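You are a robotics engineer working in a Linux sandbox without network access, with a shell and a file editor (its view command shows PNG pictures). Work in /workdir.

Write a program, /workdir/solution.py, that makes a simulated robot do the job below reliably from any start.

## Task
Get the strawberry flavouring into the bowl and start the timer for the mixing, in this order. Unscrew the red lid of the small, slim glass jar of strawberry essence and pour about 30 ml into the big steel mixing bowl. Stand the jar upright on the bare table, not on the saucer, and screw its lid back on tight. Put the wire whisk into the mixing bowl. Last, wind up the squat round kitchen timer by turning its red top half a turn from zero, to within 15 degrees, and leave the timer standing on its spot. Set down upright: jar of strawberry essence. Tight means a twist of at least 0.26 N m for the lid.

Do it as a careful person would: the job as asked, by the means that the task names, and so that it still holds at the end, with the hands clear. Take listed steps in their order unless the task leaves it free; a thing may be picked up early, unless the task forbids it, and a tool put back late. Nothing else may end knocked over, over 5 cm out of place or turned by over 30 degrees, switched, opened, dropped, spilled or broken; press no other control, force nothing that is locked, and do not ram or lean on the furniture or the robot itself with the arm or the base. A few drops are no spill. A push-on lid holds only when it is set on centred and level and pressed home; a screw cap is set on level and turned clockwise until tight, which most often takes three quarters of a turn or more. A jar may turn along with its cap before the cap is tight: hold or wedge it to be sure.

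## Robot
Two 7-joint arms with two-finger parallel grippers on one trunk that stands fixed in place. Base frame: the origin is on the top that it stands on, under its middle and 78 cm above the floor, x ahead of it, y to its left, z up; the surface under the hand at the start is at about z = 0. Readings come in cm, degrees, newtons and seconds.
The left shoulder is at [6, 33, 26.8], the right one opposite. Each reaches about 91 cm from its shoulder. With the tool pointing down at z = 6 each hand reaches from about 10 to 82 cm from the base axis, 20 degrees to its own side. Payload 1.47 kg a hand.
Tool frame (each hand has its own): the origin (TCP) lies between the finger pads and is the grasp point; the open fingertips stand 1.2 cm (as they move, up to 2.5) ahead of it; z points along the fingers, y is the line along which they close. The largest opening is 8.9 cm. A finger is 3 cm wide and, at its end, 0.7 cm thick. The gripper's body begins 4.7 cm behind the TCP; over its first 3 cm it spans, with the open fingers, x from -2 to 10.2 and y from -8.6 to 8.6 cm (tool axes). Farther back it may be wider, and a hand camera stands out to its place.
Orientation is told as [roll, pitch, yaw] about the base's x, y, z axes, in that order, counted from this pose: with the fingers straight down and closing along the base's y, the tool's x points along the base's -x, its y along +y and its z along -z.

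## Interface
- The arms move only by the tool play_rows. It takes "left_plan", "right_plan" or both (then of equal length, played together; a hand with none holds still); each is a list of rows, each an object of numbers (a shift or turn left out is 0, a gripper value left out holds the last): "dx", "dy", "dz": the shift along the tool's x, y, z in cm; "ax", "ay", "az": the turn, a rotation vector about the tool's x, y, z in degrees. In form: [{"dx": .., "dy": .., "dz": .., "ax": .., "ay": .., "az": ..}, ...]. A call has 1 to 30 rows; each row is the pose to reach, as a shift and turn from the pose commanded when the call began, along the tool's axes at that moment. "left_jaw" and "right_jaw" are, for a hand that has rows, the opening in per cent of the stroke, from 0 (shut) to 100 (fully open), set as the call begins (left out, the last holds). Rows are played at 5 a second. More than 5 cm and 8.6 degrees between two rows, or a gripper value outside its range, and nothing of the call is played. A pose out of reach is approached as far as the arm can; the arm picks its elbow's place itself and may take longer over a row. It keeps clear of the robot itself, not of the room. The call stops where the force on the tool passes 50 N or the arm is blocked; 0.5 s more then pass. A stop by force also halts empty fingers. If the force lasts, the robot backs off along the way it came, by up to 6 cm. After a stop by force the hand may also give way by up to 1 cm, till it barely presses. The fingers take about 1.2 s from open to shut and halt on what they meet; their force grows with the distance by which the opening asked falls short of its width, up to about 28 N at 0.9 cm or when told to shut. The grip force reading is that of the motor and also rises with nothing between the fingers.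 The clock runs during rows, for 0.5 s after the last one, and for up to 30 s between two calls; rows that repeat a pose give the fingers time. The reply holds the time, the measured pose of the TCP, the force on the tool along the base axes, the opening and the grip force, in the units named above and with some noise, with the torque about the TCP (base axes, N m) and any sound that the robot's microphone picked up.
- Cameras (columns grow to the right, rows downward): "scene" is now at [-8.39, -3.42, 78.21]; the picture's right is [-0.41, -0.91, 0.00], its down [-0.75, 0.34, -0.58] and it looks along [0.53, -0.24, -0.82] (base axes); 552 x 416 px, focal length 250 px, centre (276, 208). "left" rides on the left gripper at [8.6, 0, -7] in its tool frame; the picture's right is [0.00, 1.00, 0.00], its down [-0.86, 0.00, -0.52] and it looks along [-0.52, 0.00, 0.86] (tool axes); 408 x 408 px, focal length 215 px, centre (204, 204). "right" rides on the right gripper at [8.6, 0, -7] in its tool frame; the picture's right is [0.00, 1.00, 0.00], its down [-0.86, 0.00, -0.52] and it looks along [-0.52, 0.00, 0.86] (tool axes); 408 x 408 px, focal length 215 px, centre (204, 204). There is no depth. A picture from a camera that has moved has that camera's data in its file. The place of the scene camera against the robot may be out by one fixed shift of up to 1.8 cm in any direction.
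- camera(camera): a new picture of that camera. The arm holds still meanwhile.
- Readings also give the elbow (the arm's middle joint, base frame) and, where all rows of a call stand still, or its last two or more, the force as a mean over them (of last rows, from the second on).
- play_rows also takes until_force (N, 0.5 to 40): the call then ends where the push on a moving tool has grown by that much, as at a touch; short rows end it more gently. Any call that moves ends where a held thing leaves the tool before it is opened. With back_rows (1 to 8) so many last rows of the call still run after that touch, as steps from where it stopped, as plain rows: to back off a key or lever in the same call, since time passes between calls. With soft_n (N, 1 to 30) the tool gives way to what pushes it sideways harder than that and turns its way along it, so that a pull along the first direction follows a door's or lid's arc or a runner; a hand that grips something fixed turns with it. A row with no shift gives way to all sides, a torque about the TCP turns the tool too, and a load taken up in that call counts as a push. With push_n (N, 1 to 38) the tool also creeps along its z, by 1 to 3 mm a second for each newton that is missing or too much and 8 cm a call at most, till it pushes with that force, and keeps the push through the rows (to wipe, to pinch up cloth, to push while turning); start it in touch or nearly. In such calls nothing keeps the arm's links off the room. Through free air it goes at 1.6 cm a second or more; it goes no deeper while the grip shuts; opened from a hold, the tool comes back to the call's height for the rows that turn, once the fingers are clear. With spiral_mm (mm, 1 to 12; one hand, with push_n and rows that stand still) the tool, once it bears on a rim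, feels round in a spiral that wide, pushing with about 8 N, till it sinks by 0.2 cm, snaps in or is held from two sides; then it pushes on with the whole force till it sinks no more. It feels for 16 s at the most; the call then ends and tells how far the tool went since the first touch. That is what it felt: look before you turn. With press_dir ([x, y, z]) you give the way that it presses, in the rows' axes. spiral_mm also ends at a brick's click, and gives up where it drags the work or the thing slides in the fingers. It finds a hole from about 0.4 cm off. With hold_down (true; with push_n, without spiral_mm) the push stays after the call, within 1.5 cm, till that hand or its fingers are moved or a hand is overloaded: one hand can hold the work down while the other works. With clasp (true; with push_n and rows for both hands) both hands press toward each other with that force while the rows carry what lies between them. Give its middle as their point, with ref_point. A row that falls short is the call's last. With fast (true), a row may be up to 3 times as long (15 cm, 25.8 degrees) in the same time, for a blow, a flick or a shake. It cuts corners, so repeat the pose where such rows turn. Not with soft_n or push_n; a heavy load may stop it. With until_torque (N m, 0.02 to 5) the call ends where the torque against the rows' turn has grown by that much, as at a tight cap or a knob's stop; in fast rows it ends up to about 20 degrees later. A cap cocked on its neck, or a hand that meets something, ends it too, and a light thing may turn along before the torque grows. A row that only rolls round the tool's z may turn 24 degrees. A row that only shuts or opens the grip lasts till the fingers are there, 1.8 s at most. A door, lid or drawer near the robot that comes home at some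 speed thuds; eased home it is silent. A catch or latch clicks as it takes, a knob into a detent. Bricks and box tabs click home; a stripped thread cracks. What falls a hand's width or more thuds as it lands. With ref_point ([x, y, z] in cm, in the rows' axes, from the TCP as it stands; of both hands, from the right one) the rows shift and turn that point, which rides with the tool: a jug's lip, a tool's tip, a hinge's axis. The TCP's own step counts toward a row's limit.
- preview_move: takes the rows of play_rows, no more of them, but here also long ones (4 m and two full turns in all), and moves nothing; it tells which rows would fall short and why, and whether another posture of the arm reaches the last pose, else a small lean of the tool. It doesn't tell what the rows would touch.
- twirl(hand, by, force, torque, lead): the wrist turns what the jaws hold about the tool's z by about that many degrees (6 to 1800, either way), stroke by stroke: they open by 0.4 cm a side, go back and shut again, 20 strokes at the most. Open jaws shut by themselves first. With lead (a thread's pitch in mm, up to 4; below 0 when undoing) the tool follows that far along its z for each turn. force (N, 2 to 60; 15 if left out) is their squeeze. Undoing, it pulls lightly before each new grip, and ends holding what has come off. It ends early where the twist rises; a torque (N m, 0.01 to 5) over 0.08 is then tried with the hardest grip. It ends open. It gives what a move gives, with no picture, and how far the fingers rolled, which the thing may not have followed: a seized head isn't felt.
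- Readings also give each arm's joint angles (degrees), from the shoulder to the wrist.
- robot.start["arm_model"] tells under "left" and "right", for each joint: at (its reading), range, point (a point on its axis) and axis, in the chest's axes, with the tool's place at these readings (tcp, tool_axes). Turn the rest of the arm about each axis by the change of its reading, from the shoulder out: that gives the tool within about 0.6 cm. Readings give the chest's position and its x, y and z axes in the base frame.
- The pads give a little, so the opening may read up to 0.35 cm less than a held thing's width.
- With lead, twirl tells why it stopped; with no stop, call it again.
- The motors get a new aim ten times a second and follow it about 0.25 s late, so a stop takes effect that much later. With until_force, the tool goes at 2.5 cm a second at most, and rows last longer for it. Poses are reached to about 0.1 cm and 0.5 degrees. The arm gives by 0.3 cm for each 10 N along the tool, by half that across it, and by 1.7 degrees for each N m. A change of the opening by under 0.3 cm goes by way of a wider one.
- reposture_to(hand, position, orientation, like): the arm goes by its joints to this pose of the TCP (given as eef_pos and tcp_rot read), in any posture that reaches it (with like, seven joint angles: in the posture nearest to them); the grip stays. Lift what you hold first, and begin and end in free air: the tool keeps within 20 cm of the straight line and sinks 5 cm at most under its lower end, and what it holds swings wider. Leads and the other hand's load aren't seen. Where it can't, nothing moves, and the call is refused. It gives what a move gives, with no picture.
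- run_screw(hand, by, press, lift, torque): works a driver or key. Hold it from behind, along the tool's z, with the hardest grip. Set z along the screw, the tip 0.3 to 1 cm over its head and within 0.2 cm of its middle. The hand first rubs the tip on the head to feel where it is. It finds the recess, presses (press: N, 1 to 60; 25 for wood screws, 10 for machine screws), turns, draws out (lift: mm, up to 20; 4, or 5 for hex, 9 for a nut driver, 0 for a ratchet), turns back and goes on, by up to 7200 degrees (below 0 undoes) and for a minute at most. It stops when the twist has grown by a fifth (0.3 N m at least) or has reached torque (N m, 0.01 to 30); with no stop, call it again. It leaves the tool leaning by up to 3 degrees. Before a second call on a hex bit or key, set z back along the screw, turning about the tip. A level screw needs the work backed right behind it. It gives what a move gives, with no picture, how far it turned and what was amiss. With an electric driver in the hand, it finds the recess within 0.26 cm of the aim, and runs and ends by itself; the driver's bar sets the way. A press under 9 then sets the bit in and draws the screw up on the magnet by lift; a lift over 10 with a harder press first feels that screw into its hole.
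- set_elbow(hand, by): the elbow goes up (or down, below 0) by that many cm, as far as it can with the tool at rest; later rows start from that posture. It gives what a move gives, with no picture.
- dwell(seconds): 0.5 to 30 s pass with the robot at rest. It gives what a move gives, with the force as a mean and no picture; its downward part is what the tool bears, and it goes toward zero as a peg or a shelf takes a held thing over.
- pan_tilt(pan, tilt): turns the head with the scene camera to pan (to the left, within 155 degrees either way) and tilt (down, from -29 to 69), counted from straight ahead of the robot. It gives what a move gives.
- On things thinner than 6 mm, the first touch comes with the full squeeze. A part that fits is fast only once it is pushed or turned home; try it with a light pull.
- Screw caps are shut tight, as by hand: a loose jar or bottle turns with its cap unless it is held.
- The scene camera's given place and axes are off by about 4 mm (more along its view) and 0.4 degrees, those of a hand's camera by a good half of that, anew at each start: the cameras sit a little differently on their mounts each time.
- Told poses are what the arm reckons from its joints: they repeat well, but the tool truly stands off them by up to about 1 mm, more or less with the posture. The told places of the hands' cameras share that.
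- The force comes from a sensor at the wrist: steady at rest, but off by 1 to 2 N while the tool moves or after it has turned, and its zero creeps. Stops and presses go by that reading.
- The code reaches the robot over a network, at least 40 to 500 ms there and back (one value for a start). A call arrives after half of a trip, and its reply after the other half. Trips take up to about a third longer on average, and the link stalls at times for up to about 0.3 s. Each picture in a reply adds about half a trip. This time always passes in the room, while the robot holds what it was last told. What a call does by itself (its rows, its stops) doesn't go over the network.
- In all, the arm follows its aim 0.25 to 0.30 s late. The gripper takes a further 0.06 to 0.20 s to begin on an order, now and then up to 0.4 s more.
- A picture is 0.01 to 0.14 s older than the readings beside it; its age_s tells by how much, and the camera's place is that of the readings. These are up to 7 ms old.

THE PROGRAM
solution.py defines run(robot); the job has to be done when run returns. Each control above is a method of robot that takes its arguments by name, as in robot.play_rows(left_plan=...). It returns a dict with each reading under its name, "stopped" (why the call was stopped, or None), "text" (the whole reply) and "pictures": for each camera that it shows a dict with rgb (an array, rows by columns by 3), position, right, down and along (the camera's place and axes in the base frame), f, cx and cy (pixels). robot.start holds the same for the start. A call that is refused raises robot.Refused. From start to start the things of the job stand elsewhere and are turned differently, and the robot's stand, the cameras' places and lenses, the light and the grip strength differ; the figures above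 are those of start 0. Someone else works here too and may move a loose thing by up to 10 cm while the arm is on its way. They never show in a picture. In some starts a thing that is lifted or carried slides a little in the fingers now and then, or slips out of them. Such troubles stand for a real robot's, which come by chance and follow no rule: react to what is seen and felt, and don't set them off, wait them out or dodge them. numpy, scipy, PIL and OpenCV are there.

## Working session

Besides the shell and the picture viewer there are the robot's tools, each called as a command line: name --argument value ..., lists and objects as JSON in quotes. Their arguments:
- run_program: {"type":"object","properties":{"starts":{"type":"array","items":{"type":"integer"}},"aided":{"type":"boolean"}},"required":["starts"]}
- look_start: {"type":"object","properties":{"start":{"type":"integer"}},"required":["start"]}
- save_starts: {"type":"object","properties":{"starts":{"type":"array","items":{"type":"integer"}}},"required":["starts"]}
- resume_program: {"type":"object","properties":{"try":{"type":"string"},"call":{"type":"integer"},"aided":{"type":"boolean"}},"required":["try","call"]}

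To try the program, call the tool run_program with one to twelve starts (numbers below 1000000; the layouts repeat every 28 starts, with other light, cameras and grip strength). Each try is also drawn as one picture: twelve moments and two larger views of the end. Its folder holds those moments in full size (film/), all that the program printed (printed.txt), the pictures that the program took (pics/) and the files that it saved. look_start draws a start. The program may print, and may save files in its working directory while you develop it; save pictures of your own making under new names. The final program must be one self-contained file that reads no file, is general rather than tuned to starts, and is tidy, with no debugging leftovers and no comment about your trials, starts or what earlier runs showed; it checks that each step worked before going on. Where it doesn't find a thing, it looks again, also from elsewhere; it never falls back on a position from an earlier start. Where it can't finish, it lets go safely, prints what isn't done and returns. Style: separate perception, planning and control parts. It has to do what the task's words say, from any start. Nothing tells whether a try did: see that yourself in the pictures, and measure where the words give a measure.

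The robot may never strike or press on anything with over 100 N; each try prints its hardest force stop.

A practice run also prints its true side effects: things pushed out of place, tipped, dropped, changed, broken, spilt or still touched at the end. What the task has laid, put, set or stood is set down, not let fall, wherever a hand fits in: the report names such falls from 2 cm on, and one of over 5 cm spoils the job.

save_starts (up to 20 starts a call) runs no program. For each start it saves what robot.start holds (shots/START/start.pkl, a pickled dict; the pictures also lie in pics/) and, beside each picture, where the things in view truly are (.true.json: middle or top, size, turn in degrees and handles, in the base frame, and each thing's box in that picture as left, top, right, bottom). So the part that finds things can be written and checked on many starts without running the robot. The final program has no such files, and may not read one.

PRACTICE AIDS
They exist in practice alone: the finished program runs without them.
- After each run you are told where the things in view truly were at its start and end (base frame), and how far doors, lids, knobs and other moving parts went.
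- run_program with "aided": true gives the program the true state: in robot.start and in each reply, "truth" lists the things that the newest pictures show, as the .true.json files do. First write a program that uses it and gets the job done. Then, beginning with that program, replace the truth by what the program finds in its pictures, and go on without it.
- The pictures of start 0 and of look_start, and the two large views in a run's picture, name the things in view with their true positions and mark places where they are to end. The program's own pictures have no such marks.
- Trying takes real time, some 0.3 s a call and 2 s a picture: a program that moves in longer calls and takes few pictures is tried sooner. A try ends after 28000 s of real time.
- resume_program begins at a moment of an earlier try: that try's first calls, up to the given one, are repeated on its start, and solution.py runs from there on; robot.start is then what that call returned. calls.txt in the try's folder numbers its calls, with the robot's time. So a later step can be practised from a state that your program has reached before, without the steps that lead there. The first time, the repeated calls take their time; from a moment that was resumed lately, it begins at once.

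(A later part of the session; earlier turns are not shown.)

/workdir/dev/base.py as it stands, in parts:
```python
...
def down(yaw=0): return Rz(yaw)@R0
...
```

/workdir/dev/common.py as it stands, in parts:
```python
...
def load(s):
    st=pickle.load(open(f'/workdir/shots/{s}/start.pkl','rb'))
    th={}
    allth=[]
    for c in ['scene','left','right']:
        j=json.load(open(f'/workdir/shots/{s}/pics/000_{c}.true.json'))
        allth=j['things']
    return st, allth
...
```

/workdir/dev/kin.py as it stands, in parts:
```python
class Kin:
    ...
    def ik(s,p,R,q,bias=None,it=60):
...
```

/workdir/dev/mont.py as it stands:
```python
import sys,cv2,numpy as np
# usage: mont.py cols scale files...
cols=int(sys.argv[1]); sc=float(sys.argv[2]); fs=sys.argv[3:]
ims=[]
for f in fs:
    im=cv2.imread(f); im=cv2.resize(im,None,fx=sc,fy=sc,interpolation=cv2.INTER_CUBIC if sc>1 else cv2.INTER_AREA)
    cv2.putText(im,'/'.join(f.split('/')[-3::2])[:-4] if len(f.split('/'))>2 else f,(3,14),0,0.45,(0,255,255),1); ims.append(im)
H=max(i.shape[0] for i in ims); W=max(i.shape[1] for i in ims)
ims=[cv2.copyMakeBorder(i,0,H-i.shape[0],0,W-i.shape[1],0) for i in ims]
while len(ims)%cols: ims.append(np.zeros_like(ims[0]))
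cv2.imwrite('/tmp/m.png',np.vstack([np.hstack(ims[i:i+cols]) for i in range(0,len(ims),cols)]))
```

run_program --starts '[28,29,30,31,32,33,34,35,36,37,38,39]' --aided true

```text
start 28: the program ran to its end; ended at 43 s after 26 calls; force stops 0; side effects: none; picture: runs/010_start28/film.png
truly, at the start (base frame, cm): jar of strawberry essence middle [30.0, -24.1, 5.6], turned -90.0 degrees; steel mixing bowl middle [54.0, -16.1, 6.3], turned -90.0 degrees; work table top [32.0, 25.0, 0.0], turned -90.0 degrees; whisk middle [55.0, 11.1, 2.7], turned 0.0 degrees; dial middle [13.1, -4.0, 4.8], turned to 0.0 degrees (shut 0.0, open 355.0); lid middle [30.0, -24.1, 10.1], turned -90.0 degrees; lid middle [70.5, 16.9, 26.8], turned -90.0 degrees; rose middle [39.8, -36.2, 4.0], turned -90.0 degrees; leafy cutting middle [39.9, -39.3, 4.3], turned -90.0 degrees; saucer middle [30.0, -24.1, 1.0], turned -90.0 degrees; sieve middle [36.6, 24.5, 2.7], turned -146.0 degrees
truly, at the end (base frame, cm): jar of strawberry essence middle [30.0, -24.1, 5.6], turned -90.0 degrees; steel mixing bowl middle [54.0, -16.1, 6.3], turned -90.0 degrees; work table top [32.0, 25.0, 0.0], turned -90.0 degrees; whisk middle [55.0, 11.1, 2.7], turned 0.0 degrees; dial middle [13.1, -4.0, 4.8], turned to 0.0 degrees (shut 0.0, open 355.0); kitchen timer middle [13.1, -4.0, 1.7], turned 97.0 degrees; lid middle [30.0, -24.1, 10.1], turned -90.0 degrees; sieve middle [36.6, 24.5, 2.7], turned -146.0 degrees; saucer middle [30.0, -24.1, 1.0], turned -90.0 degrees; glass plate middle [41.2, 26.3, 1.1], turned -90.0 degrees; measuring cup middle [21.9, 62.6, 2.9], turned 106.0 degrees
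truly, parts that move: dial turns from 0 (shut) to 355 (open) degrees: 0 at the start, 0 to 0 on the way, 0 at the end

start 29: the program ran to its end; ended at 46 s after 28 calls; force stops 0; side effects: none; picture: runs/010_start29/film.png
truly, at the start (base frame, cm): jar of strawberry essence middle [30.5, -18.0, 5.6], turned -90.0 degrees; steel mixing bowl middle [54.5, -10.0, 6.3], turned -90.0 degrees; work table top [37.0, 25.0, 0.0], turned -90.0 degrees; whisk middle [55.5, 17.2, 2.7], turned 0.0 degrees; dial middle [13.2, -15.4, 4.8], turned to 0.0 degrees (shut 0.0, open 355.0); lid middle [30.5, -18.0, 10.1], turned -90.0 degrees; lid middle [71.0, 23.0, 26.8], turned -90.0 degrees; saucer middle [30.5, -18.0, 1.0], turned -90.0 degrees; rose middle [44.8, -36.2, 4.0], turned -90.0 degrees; leafy cutting middle [44.9, -39.3, 4.3], turned -90.0 degrees
truly, at the end (base frame, cm): jar of strawberry essence middle [30.5, -18.0, 5.6], turned -90.0 degrees; steel mixing bowl middle [54.5, -10.0, 6.3], turned -90.0 degrees; work table top [37.0, 25.0, 0.0], turned -90.0 degrees; whisk middle [55.5, 17.2, 2.7], turned 0.0 degrees; dial middle [13.2, -15.4, 4.8], turned to 0.0 degrees (shut 0.0, open 355.0); kitchen timer middle [13.2, -15.4, 1.7], turned -49.0 degrees; lid middle [30.5, -18.0, 10.1], turned -90.0 degrees; saucer middle [30.5, -18.0, 1.0], turned -90.0 degrees; rose middle [44.8, -36.2, 4.0], turned -90.0 degrees; leafy cutting middle [44.9, -39.3, 4.3], turned -90.0 degrees; small glass middle [45.0, -37.0, 2.3], turned -90.0 degrees
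truly, parts that move: dial turns from 0 (shut) to 355 (open) degrees: 0 at the start, 0 to 0 on the way, 0 at the end

start 30: the program ran to its end; ended at 42 s after 26 calls; force stops 0; side effects: none; picture: runs/010_start30/film.png
truly, at the start (base frame, cm): jar of strawberry essence middle [32.7, -23.0, 5.6], turned -90.0 degrees; steel mixing bowl middle [56.7, -15.0, 6.3], turned -90.0 degrees; work table top [32.0, 20.0, 0.0], turned -90.0 degrees; whisk middle [57.6, 12.2, 2.7], turned 0.0 degrees; dial middle [29.1, -8.0, 4.8], turned to 0.0 degrees (shut 0.0, open 355.0); lid middle [32.7, -23.0, 10.1], turned -90.0 degrees; kitchen timer middle [29.1, -8.0, 1.7], turned 120.0 degrees; saucer middle [32.7, -23.0, 1.0], turned -90.0 degrees; rose middle [39.8, -41.2, 4.0], turned -90.0 degrees; leafy cutting middle [39.9, -44.3, 4.3], turned -90.0 degrees; sieve middle [39.3, 25.6, 2.7], turned -146.0 degrees; small glass middle [40.0, -42.0, 2.3], turned -90.0 degrees
truly, at the end (base frame, cm): jar of strawberry essence middle [32.7, -23.0, 5.6], turned -90.0 degrees; steel mixing bowl middle [56.7, -15.0, 6.3], turned -90.0 degrees; work table top [32.0, 20.0, 0.0], turned -90.0 degrees; whisk middle [57.6, 12.2, 2.7], turned 0.0 degrees; dial middle [29.1, -8.0, 4.8], turned to 0.0 degrees (shut 0.0, open 355.0); lid middle [32.7, -23.0, 10.1], turned -90.0 degrees; kitchen timer middle [29.1, -8.0, 1.7], turned 120.0 degrees; saucer middle [32.7, -23.0, 1.0], turned -90.0 degrees; sieve middle [39.3, 25.6, 2.7], turned -146.0 degrees; glass plate middle [43.9, 27.4, 1.1], turned -90.0 degrees; rose middle [39.8, -41.2, 4.0], turned -90.0 degrees; egg middle [25.2, 58.6, 3.1], turned -87.0 degrees; measuring cup middle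 [24.6, 63.7, 2.9], turned 106.0 degrees; leafy cutting middle [39.9, -44.3, 4.3], turned -90.0 degrees
truly, parts that move: dial turns from 0 (shut) to 355 (open) degrees: 0 at the start, 0 to 0 on the way, 0 at the end

start 31: the program ran to its end; ended at 27 s after 26 calls; force stops 0; side effects: none; picture: runs/010_start31/film.png
truly, at the start (base frame, cm): jar of strawberry essence middle [33.3, -18.0, 5.6], turned -90.0 degrees; steel mixing bowl middle [63.1, -18.3, 6.3], turned 1.0 degrees; work table top [32.0, 25.0, 0.0], turned -90.0 degrees; whisk middle [58.3, 17.2, 2.7], turned 0.0 degrees; dial middle [18.1, -3.9, 4.8], turned to 0.0 degrees (shut 0.0, open 355.0); lid middle [33.3, -18.0, 10.1], turned -90.0 degrees; rose middle [39.8, -36.2, 4.0], turned -90.0 degrees; lid middle [73.8, 23.0, 26.8], turned -90.0 degrees; saucer middle [33.3, -18.0, 1.0], turned -90.0 degrees; leafy cutting middle [39.9, -39.3, 4.3], turned -90.0 degrees; small glass middle [40.0, -37.0, 2.3], turned -90.0 degrees; sieve middle [40.0, 30.6, 2.7], turned -146.0 degrees; kitchen timer middle [18.1, -3.9, 1.7], turned -179.0 degrees
truly, at the end (base frame, cm): jar of strawberry essence middle [33.3, -18.0, 5.6], turned -90.0 degrees; steel mixing bowl middle [63.1, -18.3, 6.3], turned 1.0 degrees; work table top [32.0, 25.0, 0.0], turned -90.0 degrees; whisk middle [58.3, 17.2, 2.7], turned 0.0 degrees; dial middle [18.1, -3.9, 4.8], turned to 0.0 degrees (shut 0.0, open 355.0); kitchen timer middle [18.1, -3.9, 1.7], turned -179.0 degrees; lid middle [33.3, -18.0, 10.1], turned -90.0 degrees; saucer middle [33.3, -18.0, 1.0], turned -90.0 degrees; sieve middle [40.0, 30.6, 2.7], turned -146.0 degrees; glass plate middle [44.6, 32.4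, 1.1], turned -90.0 degrees
truly, parts that move: dial turns from 0 (shut) to 355 (open) degrees: 0 at the start, 0 to 0 on the way, 0 at the end

start 32: the program ran to its end; ended at 26 s after 26 calls; force stops 0; side effects: none; picture: runs/010_start32/film.png
truly, at the start (base frame, cm): jar of strawberry essence middle [35.0, -26.6, 5.6], turned -90.0 degrees; steel mixing bowl middle [64.3, -19.0, 6.3], turned -4.0 degrees; work table top [37.0, 20.0, 0.0], turned -90.0 degrees; whisk middle [60.0, 8.6, 2.7], turned 0.0 degrees; dial middle [13.7, -4.1, 4.8], turned to 0.0 degrees (shut 0.0, open 355.0); lid middle [35.0, -26.6, 10.1], turned -90.0 degrees; rose middle [44.8, -41.2, 4.0], turned -90.0 degrees; leafy cutting middle [44.9, -44.3, 4.3], turned -90.0 degrees; saucer middle [35.0, -26.6, 1.0], turned -90.0 degrees; lid middle [75.5, 14.4, 26.8], turned -90.0 degrees; small glass middle [45.0, -42.0, 2.3], turned -90.0 degrees
truly, at the end (base frame, cm): jar of strawberry essence middle [35.0, -26.6, 5.6], turned -90.0 degrees; steel mixing bowl middle [64.3, -19.0, 6.3], turned -4.0 degrees; work table top [37.0, 20.0, 0.0], turned -90.0 degrees; whisk middle [60.0, 8.6, 2.7], turned 0.0 degrees; dial middle [13.7, -4.1, 4.8], turned to 0.0 degrees (shut 0.0, open 355.0); kitchen timer middle [13.7, -4.1, 1.7], turned 178.0 degrees; lid middle [35.0, -26.6, 10.1], turned -90.0 degrees; sieve middle [41.6, 22.0, 2.7], turned -146.0 degrees; lid middle [75.5, 14.4, 26.8], turned -90.0 degrees; glass plate middle [46.2, 23.8, 1.1], turned -90.0 degrees; saucer middle [35.0, -26.6, 1.0], turned -90.0 degrees
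truly, parts that move: dial turns from 0 (shut) to 355 (open) degrees: 0 at the start, 0 to 0 on the way, 0 at the end

start 33: the program ran to its end; ended at 30 s after 26 calls; force stops 0; side effects: none; picture: runs/010_start33/film.png
truly, at the start (base frame, cm): jar of strawberry essence middle [35.0, -24.3, 5.6], turned -90.0 degrees; steel mixing bowl middle [59.0, -16.3, 6.3], turned -90.0 degrees; work table top [37.0, 25.0, 0.0], turned -90.0 degrees; whisk middle [60.0, 11.0, 2.7], turned 0.0 degrees; dial middle [41.0, -8.6, 4.8], turned to 0.0 degrees (shut 0.0, open 355.0); lid middle [35.0, -24.3, 10.1], turned -90.0 degrees; lid middle [75.5, 16.7, 26.8], turned -90.0 degrees; kitchen timer middle [41.0, -8.6, 1.7], turned -171.0 degrees; sieve middle [41.6, 24.3, 2.7], turned -146.0 degrees; glass plate middle [46.2, 26.1, 1.1], turned -90.0 degrees; rose middle [44.8, -36.2, 4.0], turned -90.0 degrees
truly, at the end (base frame, cm): jar of strawberry essence middle [35.0, -24.3, 5.6], turned -90.0 degrees; steel mixing bowl middle [59.0, -16.3, 6.3], turned -90.0 degrees; work table top [37.0, 25.0, 0.0], turned -90.0 degrees; whisk middle [60.0, 11.0, 2.7], turned 0.0 degrees; dial middle [41.0, -8.6, 4.8], turned to 0.0 degrees (shut 0.0, open 355.0); lid middle [35.0, -24.3, 10.1], turned -90.0 degrees; kitchen timer middle [41.0, -8.6, 1.7], turned -171.0 degrees; saucer middle [35.0, -24.3, 1.0], turned -90.0 degrees; rose middle [44.8, -36.2, 4.0], turned -90.0 degrees; sieve middle [41.6, 24.3, 2.7], turned -146.0 degrees; lid middle [75.5, 16.7, 26.8], turned -90.0 degrees; leafy cutting middle [44.9, -39.3, 4.3], turned -90.0 degrees; glass plate middle [46.2, 26.1, 1.1], turned -90.0 degrees; small glass middle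 [45.0, -37.0, 2.3], turned -90.0 degrees; dish of oil middle [72.0, 3.7, 2.3], turned -90.0 degrees
truly, parts that move: dial turns from 0 (shut) to 355 (open) degrees: 0 at the start, 0 to 0 on the way, 0 at the end

start 34: the program ran to its end; ended at 29 s after 26 calls; force stops 0; side effects: none; picture: runs/010_start34/film.png
truly, at the start (base frame, cm): jar of strawberry essence middle [35.0, -21.7, 5.6], turned -90.0 degrees; steel mixing bowl middle [69.4, -16.3, 6.3], turned 77.0 degrees; work table top [37.0, 25.0, 0.0], turned -90.0 degrees; whisk middle [60.0, 13.6, 2.7], turned 0.0 degrees; dial middle [18.8, -9.3, 4.8], turned to 0.0 degrees (shut 0.0, open 355.0); lid middle [35.0, -21.7, 10.1], turned -90.0 degrees; saucer middle [35.0, -21.7, 1.0], turned -90.0 degrees; rose middle [44.8, -36.2, 4.0], turned -90.0 degrees; leafy cutting middle [44.9, -39.3, 4.3], turned -90.0 degrees; lid middle [75.5, 19.3, 26.8], turned -90.0 degrees; kitchen timer middle [18.8, -9.3, 1.7], turned -58.0 degrees; small glass middle [45.0, -37.0, 2.3], turned -90.0 degrees; sieve middle [41.6, 26.9, 2.7], turned -146.0 degrees
truly, at the end (base frame, cm): jar of strawberry essence middle [35.0, -21.7, 5.6], turned -90.0 degrees; steel mixing bowl middle [69.4, -16.3, 6.3], turned 77.0 degrees; whisk middle [60.0, 13.6, 2.7], turned 0.0 degrees; dial middle [18.8, -9.3, 4.8], turned to 0.0 degrees (shut 0.0, open 355.0); kitchen timer middle [18.8, -9.3, 1.7], turned -58.0 degrees; lid middle [35.0, -21.7, 10.1], turned -90.0 degrees; saucer middle [35.0, -21.7, 1.0], turned -90.0 degrees; sieve middle [41.6, 26.9, 2.7], turned -146.0 degrees; glass plate middle [46.2, 28.7, 1.1], turned -90.0 degrees; rose middle [44.8, -36.2, 4.0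], turned -90.0 degrees
truly, parts that move: dial turns from 0 (shut) to 355 (open) degrees: 0 at the start, 0 to 0 on the way, 0 at the end

start 35: the program ran to its end; ended at 31 s after 26 calls; force stops 0; side effects: none; picture: runs/010_start35/film.png
truly, at the start (base frame, cm): jar of strawberry essence middle [30.0, -27.0, 5.6], turned -90.0 degrees; steel mixing bowl middle [65.5, -25.3, 6.3], turned -91.0 degrees; work table top [32.0, 20.0, 0.0], turned -90.0 degrees; whisk middle [55.0, 8.2, 2.7], turned 0.0 degrees; dial middle [9.6, -7.4, 4.8], turned to 0.0 degrees (shut 0.0, open 355.0); lid middle [30.0, -27.0, 10.1], turned -90.0 degrees; lid middle [70.5, 14.0, 26.8], turned -90.0 degrees; rose middle [39.8, -41.2, 4.0], turned -90.0 degrees; saucer middle [30.0, -27.0, 1.0], turned -90.0 degrees; leafy cutting middle [39.9, -44.3, 4.3], turned -90.0 degrees
truly, at the end (base frame, cm): jar of strawberry essence middle [30.0, -27.0, 5.6], turned -90.0 degrees; steel mixing bowl middle [65.5, -25.3, 6.3], turned -91.0 degrees; work table top [32.0, 20.0, 0.0], turned -90.0 degrees; whisk middle [55.0, 8.2, 2.7], turned 0.0 degrees; dial middle [9.6, -7.4, 4.8], turned to 0.0 degrees (shut 0.0, open 355.0); kitchen timer middle [9.6, -7.4, 1.7], turned -132.0 degrees; lid middle [30.0, -27.0, 10.1], turned -90.0 degrees; sieve middle [36.6, 21.5, 2.7], turned -146.0 degrees; saucer middle [30.0, -27.0, 1.0], turned -90.0 degrees; egg middle [22.5, 54.6, 3.1], turned -87.0 degrees; glass plate middle [41.2, 23.3, 1.1], turned -90.0 degrees; measuring cup middle [21.9, 59.7, 2.9], turned 106.0 degrees; spoon middle [40.0, 47.5, 0.9], turned 6.0 degrees
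truly, parts that move: dial turns from 0 (shut) to 355 (open) degrees: 0 at the start, 0 to 0 on the way, 0 at the end

start 36: the program ran to its end; ended at 30 s after 26 calls; force stops 0; side effects: none; picture: runs/010_start36/film.png
truly, at the start (base frame, cm): jar of strawberry essence middle [28.5, -23.0, 5.6], turned -90.0 degrees; steel mixing bowl middle [57.2, -18.1, 6.3], turned 88.0 degrees; work table top [27.0, 20.0, 0.0], turned -90.0 degrees; whisk middle [53.4, 12.2, 2.7], turned 0.0 degrees; dial middle [27.4, 1.6, 4.8], turned to 0.0 degrees (shut 0.0, open 355.0); lid middle [69.0, 18.0, 26.8], turned -90.0 degrees; lid middle [28.5, -23.0, 10.1], turned -90.0 degrees; kitchen timer middle [27.4, 1.6, 1.7], turned -114.0 degrees; sieve middle [35.1, 25.6, 2.7], turned -146.0 degrees; glass plate middle [39.7, 27.4, 1.1], turned -90.0 degrees; sunflower oil bottle middle [69.0, 18.0, 13.7], turned -90.0 degrees; rose middle [34.8, -41.2, 4.0], turned -90.0 degrees; leafy cutting middle [34.9, -44.3, 4.3], turned -90.0 degrees
truly, at the end (base frame, cm): jar of strawberry essence middle [28.5, -23.0, 5.6], turned -90.0 degrees; steel mixing bowl middle [57.2, -18.1, 6.3], turned 88.0 degrees; work table top [27.0, 20.0, 0.0], turned -90.0 degrees; whisk middle [53.4, 12.2, 2.7], turned 0.0 degrees; dial middle [27.4, 1.6, 4.8], turned to 0.0 degrees (shut 0.0, open 355.0); kitchen timer middle [27.4, 1.6, 1.7], turned -114.0 degrees; lid middle [28.5, -23.0, 10.1], turned -90.0 degrees; sieve middle [35.1, 25.6, 2.7], turned -146.0 degrees; saucer middle [28.5, -23.0, 1.0], turned -90.0 degrees; glass plate middle [39.7, 27.4, 1.1], turned -90.0 degrees; spoon middle [38.5, 51.5, 0.9], turned 6.0 degrees
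truly, parts that move: dial turns from 0 (shut) to 355 (open) degrees: 0 at the start, 0 to 0 on the way, 0 at the end

start 37: the program ran to its end; ended at 38 s after 28 calls; force stops 0; side effects: none; picture: runs/010_start37/film.png
truly, at the start (base frame, cm): jar of strawberry essence middle [27.6, -23.0, 5.6], turned -90.0 degrees; steel mixing bowl middle [53.5, -18.5, 6.3], turned -176.0 degrees; work table top [27.0, 20.0, 0.0], turned -90.0 degrees; whisk middle [52.6, 12.2, 2.7], turned 0.0 degrees; dial middle [10.1, -17.2, 4.8], turned to 0.0 degrees (shut 0.0, open 355.0); lid middle [68.1, 18.0, 26.8], turned -90.0 degrees; lid middle [27.6, -23.0, 10.1], turned -90.0 degrees; sunflower oil bottle middle [68.1, 18.0, 13.7], turned -90.0 degrees; dish of oil middle [64.6, 5.0, 2.3], turned -90.0 degrees; rose middle [34.8, -41.2, 4.0], turned -90.0 degrees; leafy cutting middle [34.9, -44.3, 4.3], turned -90.0 degrees; saucer middle [27.6, -23.0, 1.0], turned -90.0 degrees
truly, at the end (base frame, cm): jar of strawberry essence middle [27.6, -23.0, 5.6], turned -90.0 degrees; steel mixing bowl middle [53.5, -18.5, 6.3], turned -176.0 degrees; work table top [27.0, 20.0, 0.0], turned -90.0 degrees; whisk middle [52.6, 12.2, 2.7], turned 0.0 degrees; dial middle [10.1, -17.2, 4.8], turned to 0.0 degrees (shut 0.0, open 355.0); kitchen timer middle [10.1, -17.2, 1.7], turned 10.0 degrees; lid middle [27.6, -23.0, 10.1], turned -90.0 degrees; saucer middle [27.6, -23.0, 1.0], turned -90.0 degrees; rose middle [34.8, -41.2, 4.0], turned -90.0 degrees; leafy cutting middle [34.9, -44.3, 4.3], turned -90.0 degrees; small glass middle [35.0, -42.0, 2.3], turned -90.0 degrees
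truly, parts that move: dial turns from 0 (shut) to 355 (open) degrees: 0 at the start, 0 to 0 on the way, 0 at the end

start 38: the program ran to its end; ended at 27 s after 26 calls; force stops 0; side effects: none; picture: runs/010_start38/film.png
truly, at the start (base frame, cm): jar of strawberry essence middle [35.0, -22.5, 5.6], turned -90.0 degrees; steel mixing bowl middle [59.0, -14.5, 6.3], turned -90.0 degrees; work table top [37.0, 25.0, 0.0], turned -90.0 degrees; whisk middle [60.0, 12.7, 2.7], turned 0.0 degrees; dial middle [35.6, -2.8, 4.8], turned to 0.0 degrees (shut 0.0, open 355.0); lid middle [35.0, -22.5, 10.1], turned -90.0 degrees; rose middle [44.8, -36.2, 4.0], turned -90.0 degrees; saucer middle [35.0, -22.5, 1.0], turned -90.0 degrees; lid middle [75.5, 18.5, 26.8], turned -90.0 degrees; kitchen timer middle [35.6, -2.8, 1.7], turned 11.0 degrees; leafy cutting middle [44.9, -39.3, 4.3], turned -90.0 degrees; sieve middle [41.6, 26.0, 2.7], turned -146.0 degrees; small glass middle [45.0, -37.0, 2.3], turned -90.0 degrees; glass plate middle [46.2, 27.8, 1.1], turned -90.0 degrees
truly, at the end (base frame, cm): jar of strawberry essence middle [35.0, -22.5, 5.6], turned -90.0 degrees; steel mixing bowl middle [59.0, -14.5, 6.3], turned -90.0 degrees; whisk middle [60.0, 12.7, 2.7], turned 0.0 degrees; dial middle [35.6, -2.8, 4.8], turned to 0.0 degrees (shut 0.0, open 355.0); lid middle [35.0, -22.5, 10.1], turned -90.0 degrees; kitchen timer middle [35.6, -2.8, 1.7], turned 11.0 degrees; saucer middle [35.0, -22.5, 1.0], turned -90.0 degrees; sieve middle [41.6, 26.0, 2.7], turned -146.0 degrees; lid middle [75.5, 18.5, 26.8], turned -90.0 degrees; glass plate middle [46.2, 27.8, 1.1], turned -90.0 degrees; rose middle [44.8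, -36.2, 4.0], turned -90.0 degrees; leafy cutting middle [44.9, -39.3, 4.3], turned -90.0 degrees
truly, parts that move: dial turns from 0 (shut) to 355 (open) degrees: 0 at the start, 0 to 0 on the way, 0 at the end

start 39: the program ran to its end; ended at 34 s after 26 calls; force stops 0; side effects: none; picture: runs/010_start39/film.png
truly, at the start (base frame, cm): jar of strawberry essence middle [25.6, -23.0, 5.6], turned -90.0 degrees; steel mixing bowl middle [58.6, -21.4, 6.3], turned -76.0 degrees; work table top [32.0, 20.0, 0.0], turned -90.0 degrees; whisk middle [50.5, 12.2, 2.7], turned 0.0 degrees; dial middle [21.7, 0.7, 4.8], turned to 0.0 degrees (shut 0.0, open 355.0); lid middle [25.6, -23.0, 10.1], turned -90.0 degrees; lid middle [66.1, 18.0, 26.8], turned -90.0 degrees; saucer middle [25.6, -23.0, 1.0], turned -90.0 degrees; kitchen timer middle [21.7, 0.7, 1.7], turned -111.0 degrees; rose middle [39.8, -41.2, 4.0], turned -90.0 degrees; sunflower oil bottle middle [66.1, 18.0, 13.7], turned -90.0 degrees; sieve middle [32.2, 25.6, 2.7], turned -146.0 degrees; leafy cutting middle [39.9, -44.3, 4.3], turned -90.0 degrees; glass plate middle [36.8, 27.4, 1.1], turned -90.0 degrees; dish of oil middle [62.6, 5.0, 2.3], turned -90.0 degrees; small glass middle [40.0, -42.0, 2.3], turned -90.0 degrees
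truly, at the end (base frame, cm): jar of strawberry essence middle [25.6, -23.0, 5.6], turned -90.0 degrees; steel mixing bowl middle [58.6, -21.4, 6.3], turned -76.0 degrees; work table top [32.0, 20.0, 0.0], turned -90.0 degrees; whisk middle [50.5, 12.2, 2.7], turned 0.0 degrees; dial middle [21.7, 0.7, 4.8], turned to 0.0 degrees (shut 0.0, open 355.0); kitchen timer middle [21.7, 0.7, 1.7], turned -111.0 degrees; lid middle [25.6, -23.0, 10.1], turned -90.0 degrees; sieve middle [32.2, 25.6, 2.7], turned -146.0 degrees; saucer middle [25.6, -23.0, 1.0], turned -90.0 degrees; glass plate middle [36.8, 27.4, 1.1], turned -90.0 degrees; spoon middle [35.6, 51.5, 0.9], turned 6.0 degrees
truly, parts that move: dial turns from 0 (shut) to 355 (open) degrees: 0 at the start, 0 to 0 on the way, 0 at the end
```

```bash
cd /workdir; python dev/mont.py 4 1 $(ls runs/010_start33/pics/*.png | tail -13 | grep -v scene); cut -c1-190 runs/010_start33/log.txt; grep -h "STOP\|TEXT" runs/010*/log.txt | cut -c1-250 | head
```

```text
 1 t 1.8 left [22.02, 18.03, 38.02] [0.0, 0.1, -0.1] F [-0.1, 0.1, 0.3] M [-0.01, -0.02, 0.0] w 8.87 0.0 q [44.3, -48.5, -0.7, 130.4, -0.5, 98.2, -136.3]
 1 t 1.8 right [22.05, -20.01, 37.95] [0.1, 0.0, 0.1] F [0.1, 0.3, 0.0] M [-0.06, 0.02, 0.0] w 8.87 0.0 q [64.7, -53.2, -12.3, 131.2, -10.0, 101.1, -124.8]
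  TEXT 5 play_rows ["left hand out of reach, approached as far as the arm can: row 13 (row 13: the arm would meet the robot's body; short by 0.9 cm and 5.0 degrees)"]
 5 t 6.5 left [37.96, 15.65, 39.34] [0.1, 0.1, -98.7] F [-0.3, 1.8, 0.8] M [-0.23, 0.01, 0.01] w 8.87 0.0 q [170.8, -90.1, -22.3, 99.1, -69.4, 156.2, -175.4]
 5 t 6.5 right [39.32, -21.23, 39.19] [0.0, -0.2, -99.0] F [0.0, 1.6, 0.5] M [-0.27, 0.06, 0.02] w 8.87 0.1 q [36.8, -23.3, -12.9, 112.0, -5.2, 90.9, -56.2]
  TEXT 8 play_rows ['left hand out of reach, approached as far as the arm can: row 1 (row 1: joint 7 at its end (1 is at the shoulder); short by 2.0 cm and 8.0 degrees)']
 8 t 8.5 left [38.06, 15.57, 39.32] [0.1, 0.1, -98.6] F [-0.3, 1.9, 0.7] M [-0.25, 0.02, 0.01] w 8.87 0.1 q [170.8, -90.1, -22.4, 98.9, -69.6, 156.2, -175.7]
 8 t 8.5 right [39.33, -20.96, 38.96] [0.0, -0.3, -91.7] F [0.2, 1.9, 0.2] M [-0.31, 0.08, 0.02] w 8.87 0.2 q [38.1, -23.3, -13.6, 112.4, -5.5, 90.5, -62.8]
  TEXT 10 play_rows ['left hand out of reach, approached as far as the arm can: row 1 (row 1: joint 7 at its end (1 is at the shoulder); short by 2.4 cm and 8.0 degrees)']
 10 t 9.6 left [38.06, 15.58, 39.33] [0.1, 0.1, -98.7] F [-0.3, 1.6, 0.6] M [-0.2, 0.0, 0.01] w 8.87 0.2 q [170.8, -90.1, -22.4, 98.9, -69.6, 156.2, -175.7]
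  TEXT 12 play_rows ["left hand out of reach, approached as far as the arm can: row 1 (row 1: the arm would meet the robot's body; short by 3.0 cm and 2.0 degrees)"]
 12 t 10.7 left [38.42, 15.19, 38.53] [0.1, 0.1, -97.7] F [-0.6, 1.8, 0.8] M [-0.23, -0.03, 0.01] w 8.87 0.1 q [171.4, -91.5, -22.5, 99.8, -71.2, 156.3, -175.2]
 12 t 10.7 right [38.43, -21.61, 35.46] [0.0, -0.2, -87.3] F [0.0, 1.5, 0.2] M [-0.26, 0.04, 0.03] w 8.87 0.1 q [38.3, -26.8, -14.2, 120.8, -6.6, 85.4, -66.6]
 14 t 14.5 right [35.06, -24.21, 20.93] [0.1, 0.0, 20.0] F [0.0, -0.4, 0.1] M [0.06, -0.02, 0.0] w 8.87 0.1 q [58.3, -40.4, -36.2, 148.4, -24.3, 68.0, -161.2]
 16 t 16.2 right [34.93, -24.37, 11.9] [0.0, 0.1, 19.9] F [0.1, -0.2, 0.0] M [0.02, 0.0, 0.0] w 8.87 0.0 q [58.7, -31.1, -44.1, 157.9, -28.3, 49.3, -161.5]
 18 t 17.9 right [34.99, -24.27, 25.03] [0.1, -0.3, 20.2] F [0.0, 0.1, 0.0] M [-0.01, -0.01, -0.01] w 8.87 0.1 q [59.0, -42.7, -33.6, 143.2, -22.8, 75.2, -161.3]
 19 t 20.9 right [40.99, -8.61, 24.96] [-0.3, 0.0, -59.9] F [0.2, 1.6, 0.0] M [-0.25, 0.06, 0.01] w 8.87 0.0 q [55.1, -9.2, -19.1, 122.7, -3.2, 66.4, -82.6]
 20 t 22.2 right [40.99, -8.6, 18.98] [0.4, -0.1, -60.3] F [0.1, 1.3, 0.4] M [-0.22, 0.06, 0.02] w 8.87 0.1 q [54.4, -6.2, -19.1, 130.1, -2.6, 55.4, -82.8]
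 22 t 25.0 right [41.03, -8.6, 18.98] [-0.1, 0.0, -129.8] F [0.1, 2.3, 0.5] M [-0.38, 0.09, 0.03] w 8.87 0.0 q [49.1, -5.7, -14.0, 129.6, -1.6, 56.0, -14.2]
 24 t 27.9 right [41.05, -8.67, 19.06] [0.2, -0.1, 159.9] F [0.2, 2.4, 0.3] M [-0.4, 0.09, 0.03] w 8.87 0.0 q [44.1, -5.5, -9.1, 129.4, -1.1, 56.3, 55.7]
 26 t 29.6 right [40.9, -8.57, 30.02] [-0.1, 0.1, 160.0] F [0.2, 2.5, 0.4] M [-0.42, 0.11, 0.03] w 8.87 0.0 q [48.7, -10.6, -12.5, 116.1, -2.4, 74.1, 57.1]
  TEXT 5 play_rows ["left hand out of reach, approached as far as the arm can: row 13 (row 13: the arm would meet the robot's body; short by 0.9 cm and 5.0 degrees)"]
  TEXT 8 play_rows ['left hand out of reach, approached as far as the arm can: row 1 (row 1: joint 7 at its end (1 is at the shoulder); short by 1.4 cm and 8.0 degrees)']
  TEXT 10 play_rows ['left hand out of reach, approached as far as the arm can: row 1 (row 1: joint 7 at its end (1 is at the shoulder); short by 2.2 cm and 8.0 degrees)']
  TEXT 5 play_rows ['left hand out of reach, approached as far as the arm can: row 14 (row 14: joint 7 at its end (1 is at the shoulder); short by 1.4 cm and 8.0 degrees)']
  TEXT 8 play_rows ['left hand out of reach, approached as far as the arm can: row 1 (row 1: joint 7 at its end (1 is at the shoulder); short by 1.4 cm and 8.0 degrees)']
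  TEXT 10 play_rows ['left hand out of reach, approached as far as the arm can: row 1 (row 1: joint 7 at its end (1 is at the shoulder); short by 2.2 cm and 8.0 degrees)']
  TEXT 24 play_rows ['left hand out of reach, approached as far as the arm can: row 9 (row 9: joint 7 at its end (1 is at the shoulder); short by 0.1 cm and 4.0 degrees)']
  TEXT 26 play_rows ['left hand out of reach, approached as far as the arm can: row 1 (row 1: joint 7 at its end (1 is at the shoulder); short by 0.0 cm and 7.0 degrees)']
  TEXT 28 play_rows ['left hand out of reach, approached as far as the arm can: row 1 (row 1: joint 7 at its end (1 is at the shoulder); short by 1.1 cm and 7.0 degrees)']
  TEXT 5 play_rows ['left hand out of reach, approached as far as the arm can: row 14 (row 14: joint 7 at its end (1 is at the shoulder); short by 1.3 cm and 8.0 degrees)']
```

View /tmp/m.png

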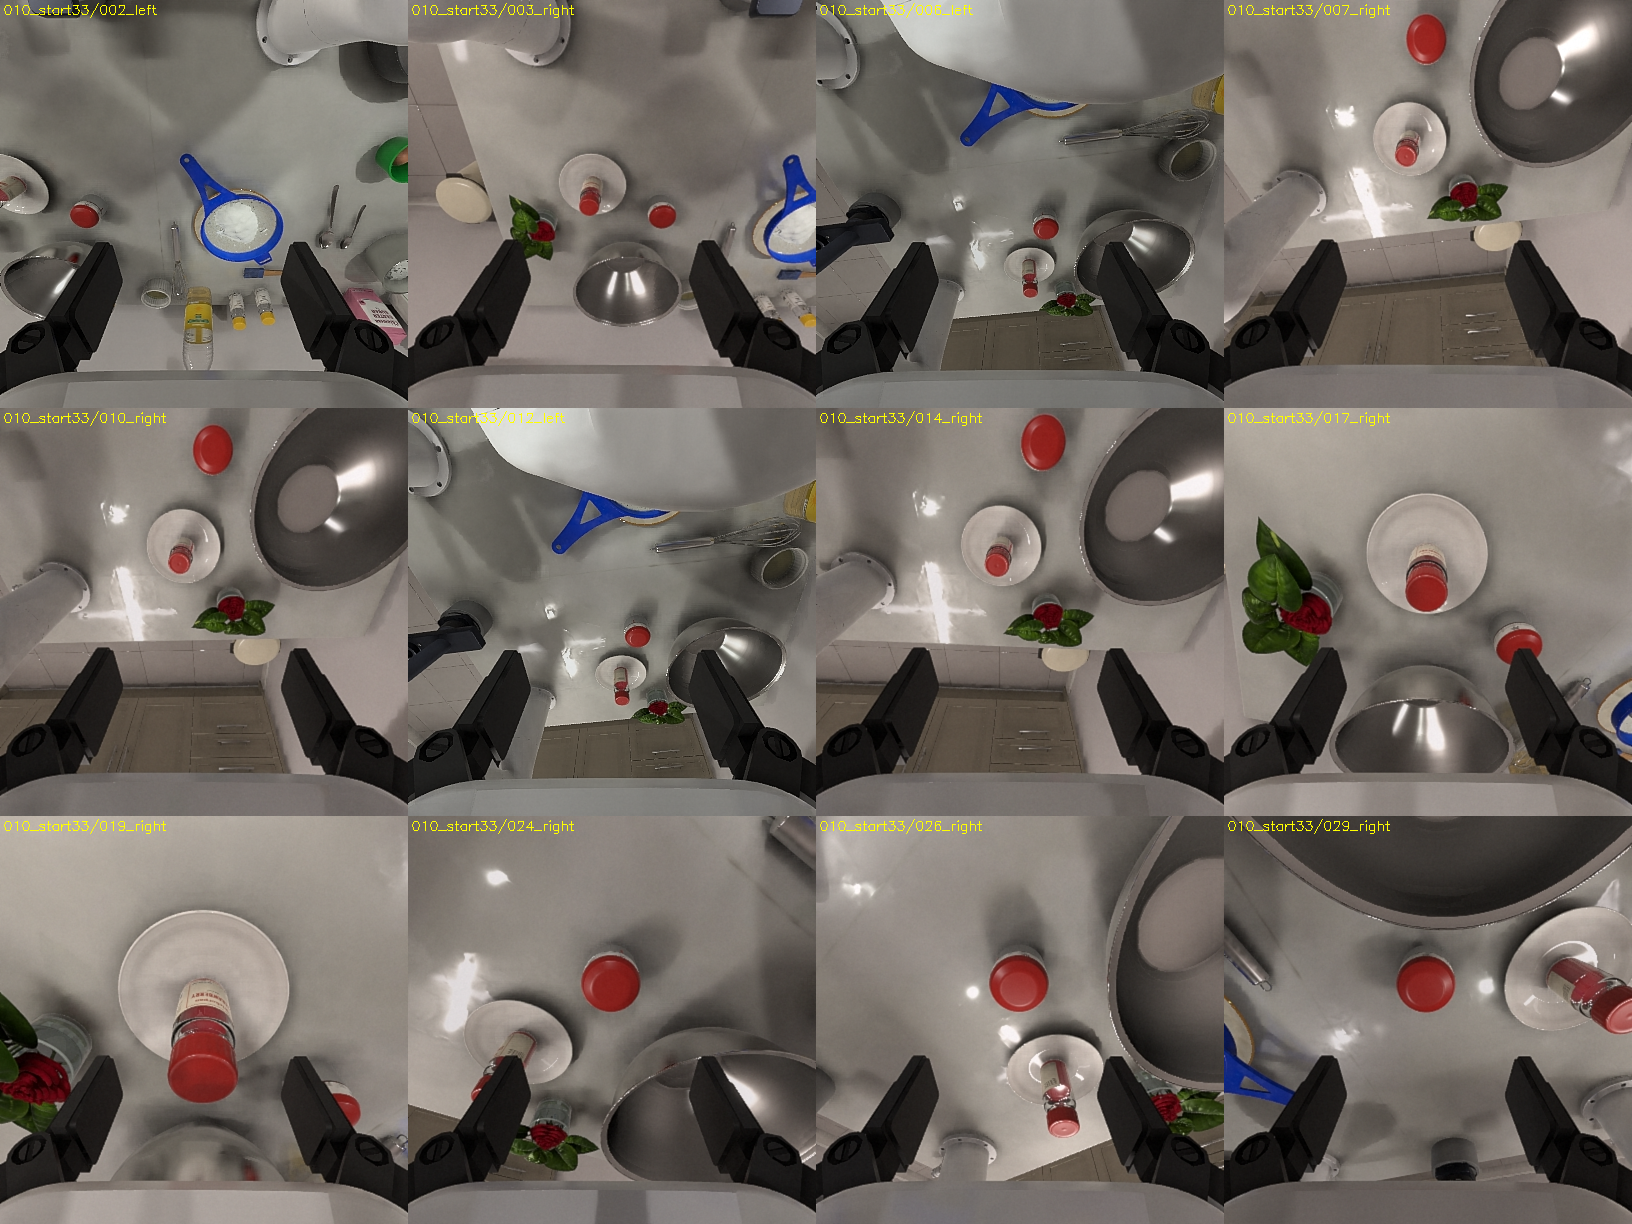

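```bash
cd /workdir; cat dev/base.py dev/kin.py > /tmp/bk.py; cat > /tmp/a.py <<'E'
import sys; sys.path[:0]=['/workdir/dev','/tmp']
from bk import *; from common import *
np.set_printoptions(precision=1,suppress=True,linewidth=200)
st,th=load(0)
for h in('left','right'):
    m=st['arm_model'][h]
    for k,v in m.items(): print(h,k,v)
    K=Kin(m,np.array(st['chest position']))
    for p in ([22,18,38],[45,12,20],[20,-5,8],[10,-17,8],[38,-5,8]):
        p=np.array(p,float)
        if h=='right' and p[1]>0: p[1]*=-1
        q,e=K.ik(p,down(0),K.q0); print(h,p,q,round(e,2))
for s in range(0,28,3):
    st,th=load(s); print(s,st['left_joint angles'],st['right_joint angles'],st['left_tcp_rot'],st['right_tcp_rot'])
E
python /tmp/a.py
```

```text
left at [49.41, -13.55, -10.84, 99.35, -2.55, 93.91, -141.38]
left range [[-175.0, 175.0], [-116.0, 118.0], [-175.0, 175.0], [-3.0, 181.0], [-175.0, 175.0], [-95.0, 178.0], [-175.0, 175.0]]
left point [[6.0, 33.0, 0.0], [6.0, 33.0, 0.0], [1.53, 38.21, 28.49], [5.55, 35.05, 29.7], [32.01, 14.29, 39.78], [32.01, 14.29, 39.78], [37.96, 9.54, 30.09]]
left axis [[0.0, 0.0, -1.0], [0.7593, 0.6507, 0.0], [0.1524, -0.1779, -0.9722], [0.6268, 0.7779, -0.0441], [-0.7787, 0.6236, -0.069], [0.625, 0.7806, 0.0004], [-0.0009, 0.0003, 1.0]]
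left slides [False, False, False, False, False, False, False]
left tcp [37.97, 9.54, 15.11]
left tool_axes [[-1.0, 0.0011, -0.0009], [0.0011, 1.0, -0.0003], [0.0009, -0.0003, -1.0]]
left [22. 18. 38.] [  50.4  -48.7   -3.8  130.3   -2.9   98.3 -132.5] 0.02
left [45. 12. 20.] [  46.4   -3.4  -17.9  125.4   -1.2   57.9 -150.7] 0.0
left [20. -5.  8.] [  60.6    2.5    9.2  141.5   -0.7   36.  -109.7] 0.0
left [ 10. -17.   8.] [ 68.3  18.7  17.7 120.3  -8.4  42.1 -88.6] 0.0
left [38. -5.  8.] [  54.5   17.1   -4.8  121.5    2.1   41.4 -131.6] 0.01
right at [68.28, -37.01, -25.85, 110.63, -15.63, 103.01, -136.46]
right range [[-175.0, 175.0], [-116.0, 118.0], [-175.0, 175.0], [-3.0, 181.0], [-175.0, 175.0], [-95.0, 178.0], [-175.0, 175.0]]
right point [[6.0, -33.0, 0.0], [6.0, -33.0, 0.0], [-0.53, -49.38, 23.4], [3.0, -46.73, 26.24], [27.41, -26.42, 41.24], [27.41, -26.42, 41.24], [32.92, -21.19, 31.55]]
right axis [[0.0, 0.0, 1.0], [-0.929, 0.3701, 0.0], [-0.2228, -0.5592, 0.7985], [-0.7072, 0.6565, 0.2624], [0.7064, 0.6709, 0.2256], [-0.6886, 0.7251, 0.0], [0.0003, 0.0003, -1.0]]
right slides [False, False, False, False, False, False, False]
right tcp [32.93, -21.18, 16.57]
right tool_axes [[-1.0, 0.0004, -0.0003], [0.0004, 1.0, 0.0003], [0.0003, 0.0003, -1.0]]
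right [ 22. -18.  38.] [  67.3  -50.4  -12.2  130.    -9.5   99.6 -122.2] 0.0
right [ 45. -12.  20.] [  78.7   -5.   -49.4  125.4   -4.5   58.  -148.2] 0.0
right [20. -5.  8.] [  79.3  -14.8  -17.1  159.6   -7.5   34.8 -111.1] 0.0
right [ 10. -17.   8.] [  77.   -69.5   -2.3  178.    -2.5   62.6 -102.6] 8.95
right [38. -5.  8.] [  81.8    7.6  -40.4  137.2    8.2   37.2 -144.9] 0.0
0 [49.4, -13.5, -10.8, 99.4, -2.6, 93.9, -141.4] [68.3, -37.0, -25.8, 110.6, -15.6, 103.0, -136.5] [0.0, -0.1, -0.1] [0.0, 0.0, 0.0]
3 [51.8, -18.7, -13.9, 111.6, -4.5, 86.6, -141.2] [61.9, -31.7, -23.7, 119.0, -12.1, 90.4, -138.6] [0.1, 0.0, 0.0] [0.1, 0.0, 0.0]
6 [41.1, -10.6, -4.4, 88.9, -0.9, 101.8, -143.4] [64.9, -38.3, -24.2, 112.7, -15.0, 102.6, -137.9] [0.0, 0.0, 0.0] [0.0, 0.0, 0.0]
9 [15.5, 3.9, 15.6, 87.1, -1.0, 89.1, -148.8] [60.6, -49.2, -21.3, 120.1, -16.7, 106.3, -138.6] [0.0, 0.0, 0.0] [0.0, 0.0, 0.1]
12 [39.4, 3.5, 7.0, 79.5, -0.4, 97.0, -133.7] [64.5, -48.5, -23.1, 119.1, -17.8, 106.3, -136.4] [0.0, 0.0, -0.1] [0.0, 0.0, 0.0]
15 [26.8, 10.1, 14.8, 83.4, -2.6, 86.9, -138.5] [-55.4, -35.9, 29.2, 117.8, 16.6, 94.3, 150.3] [0.0, 0.1, 0.0] [-0.1, 0.1, -0.1]
18 [38.0, -11.6, -0.7, 97.4, -0.2, 94.3, -142.7] [68.9, -35.6, -26.8, 113.0, -15.5, 99.2, -136.0] [0.0, 0.0, 0.0] [0.0, -0.1, 0.0]
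21 [65.0, -24.5, -24.5, 105.0, -10.0, 97.5, -138.8] [67.5, -35.8, -25.7, 111.2, -15.0, 101.5, -136.9] [0.0, 0.0, 0.0] [0.0, 0.0, 0.0]
24 [5.1, 10.7, 26.4, 80.7, -4.8, 89.7, -148.9] [87.3, -47.0, -46.5, 111.3, -33.0, 102.7, -136.6] [0.0, 0.0, 0.0] [0.1, 0.0, 0.0]
27 [43.8, -16.1, 3.2, 103.3, 1.1, 92.8, -132.9] [67.3, -35.4, -25.6, 110.7, -14.8, 101.4, -137.0] [-0.1, 0.2, 0.2] [0.1, -0.1, -0.1]
```

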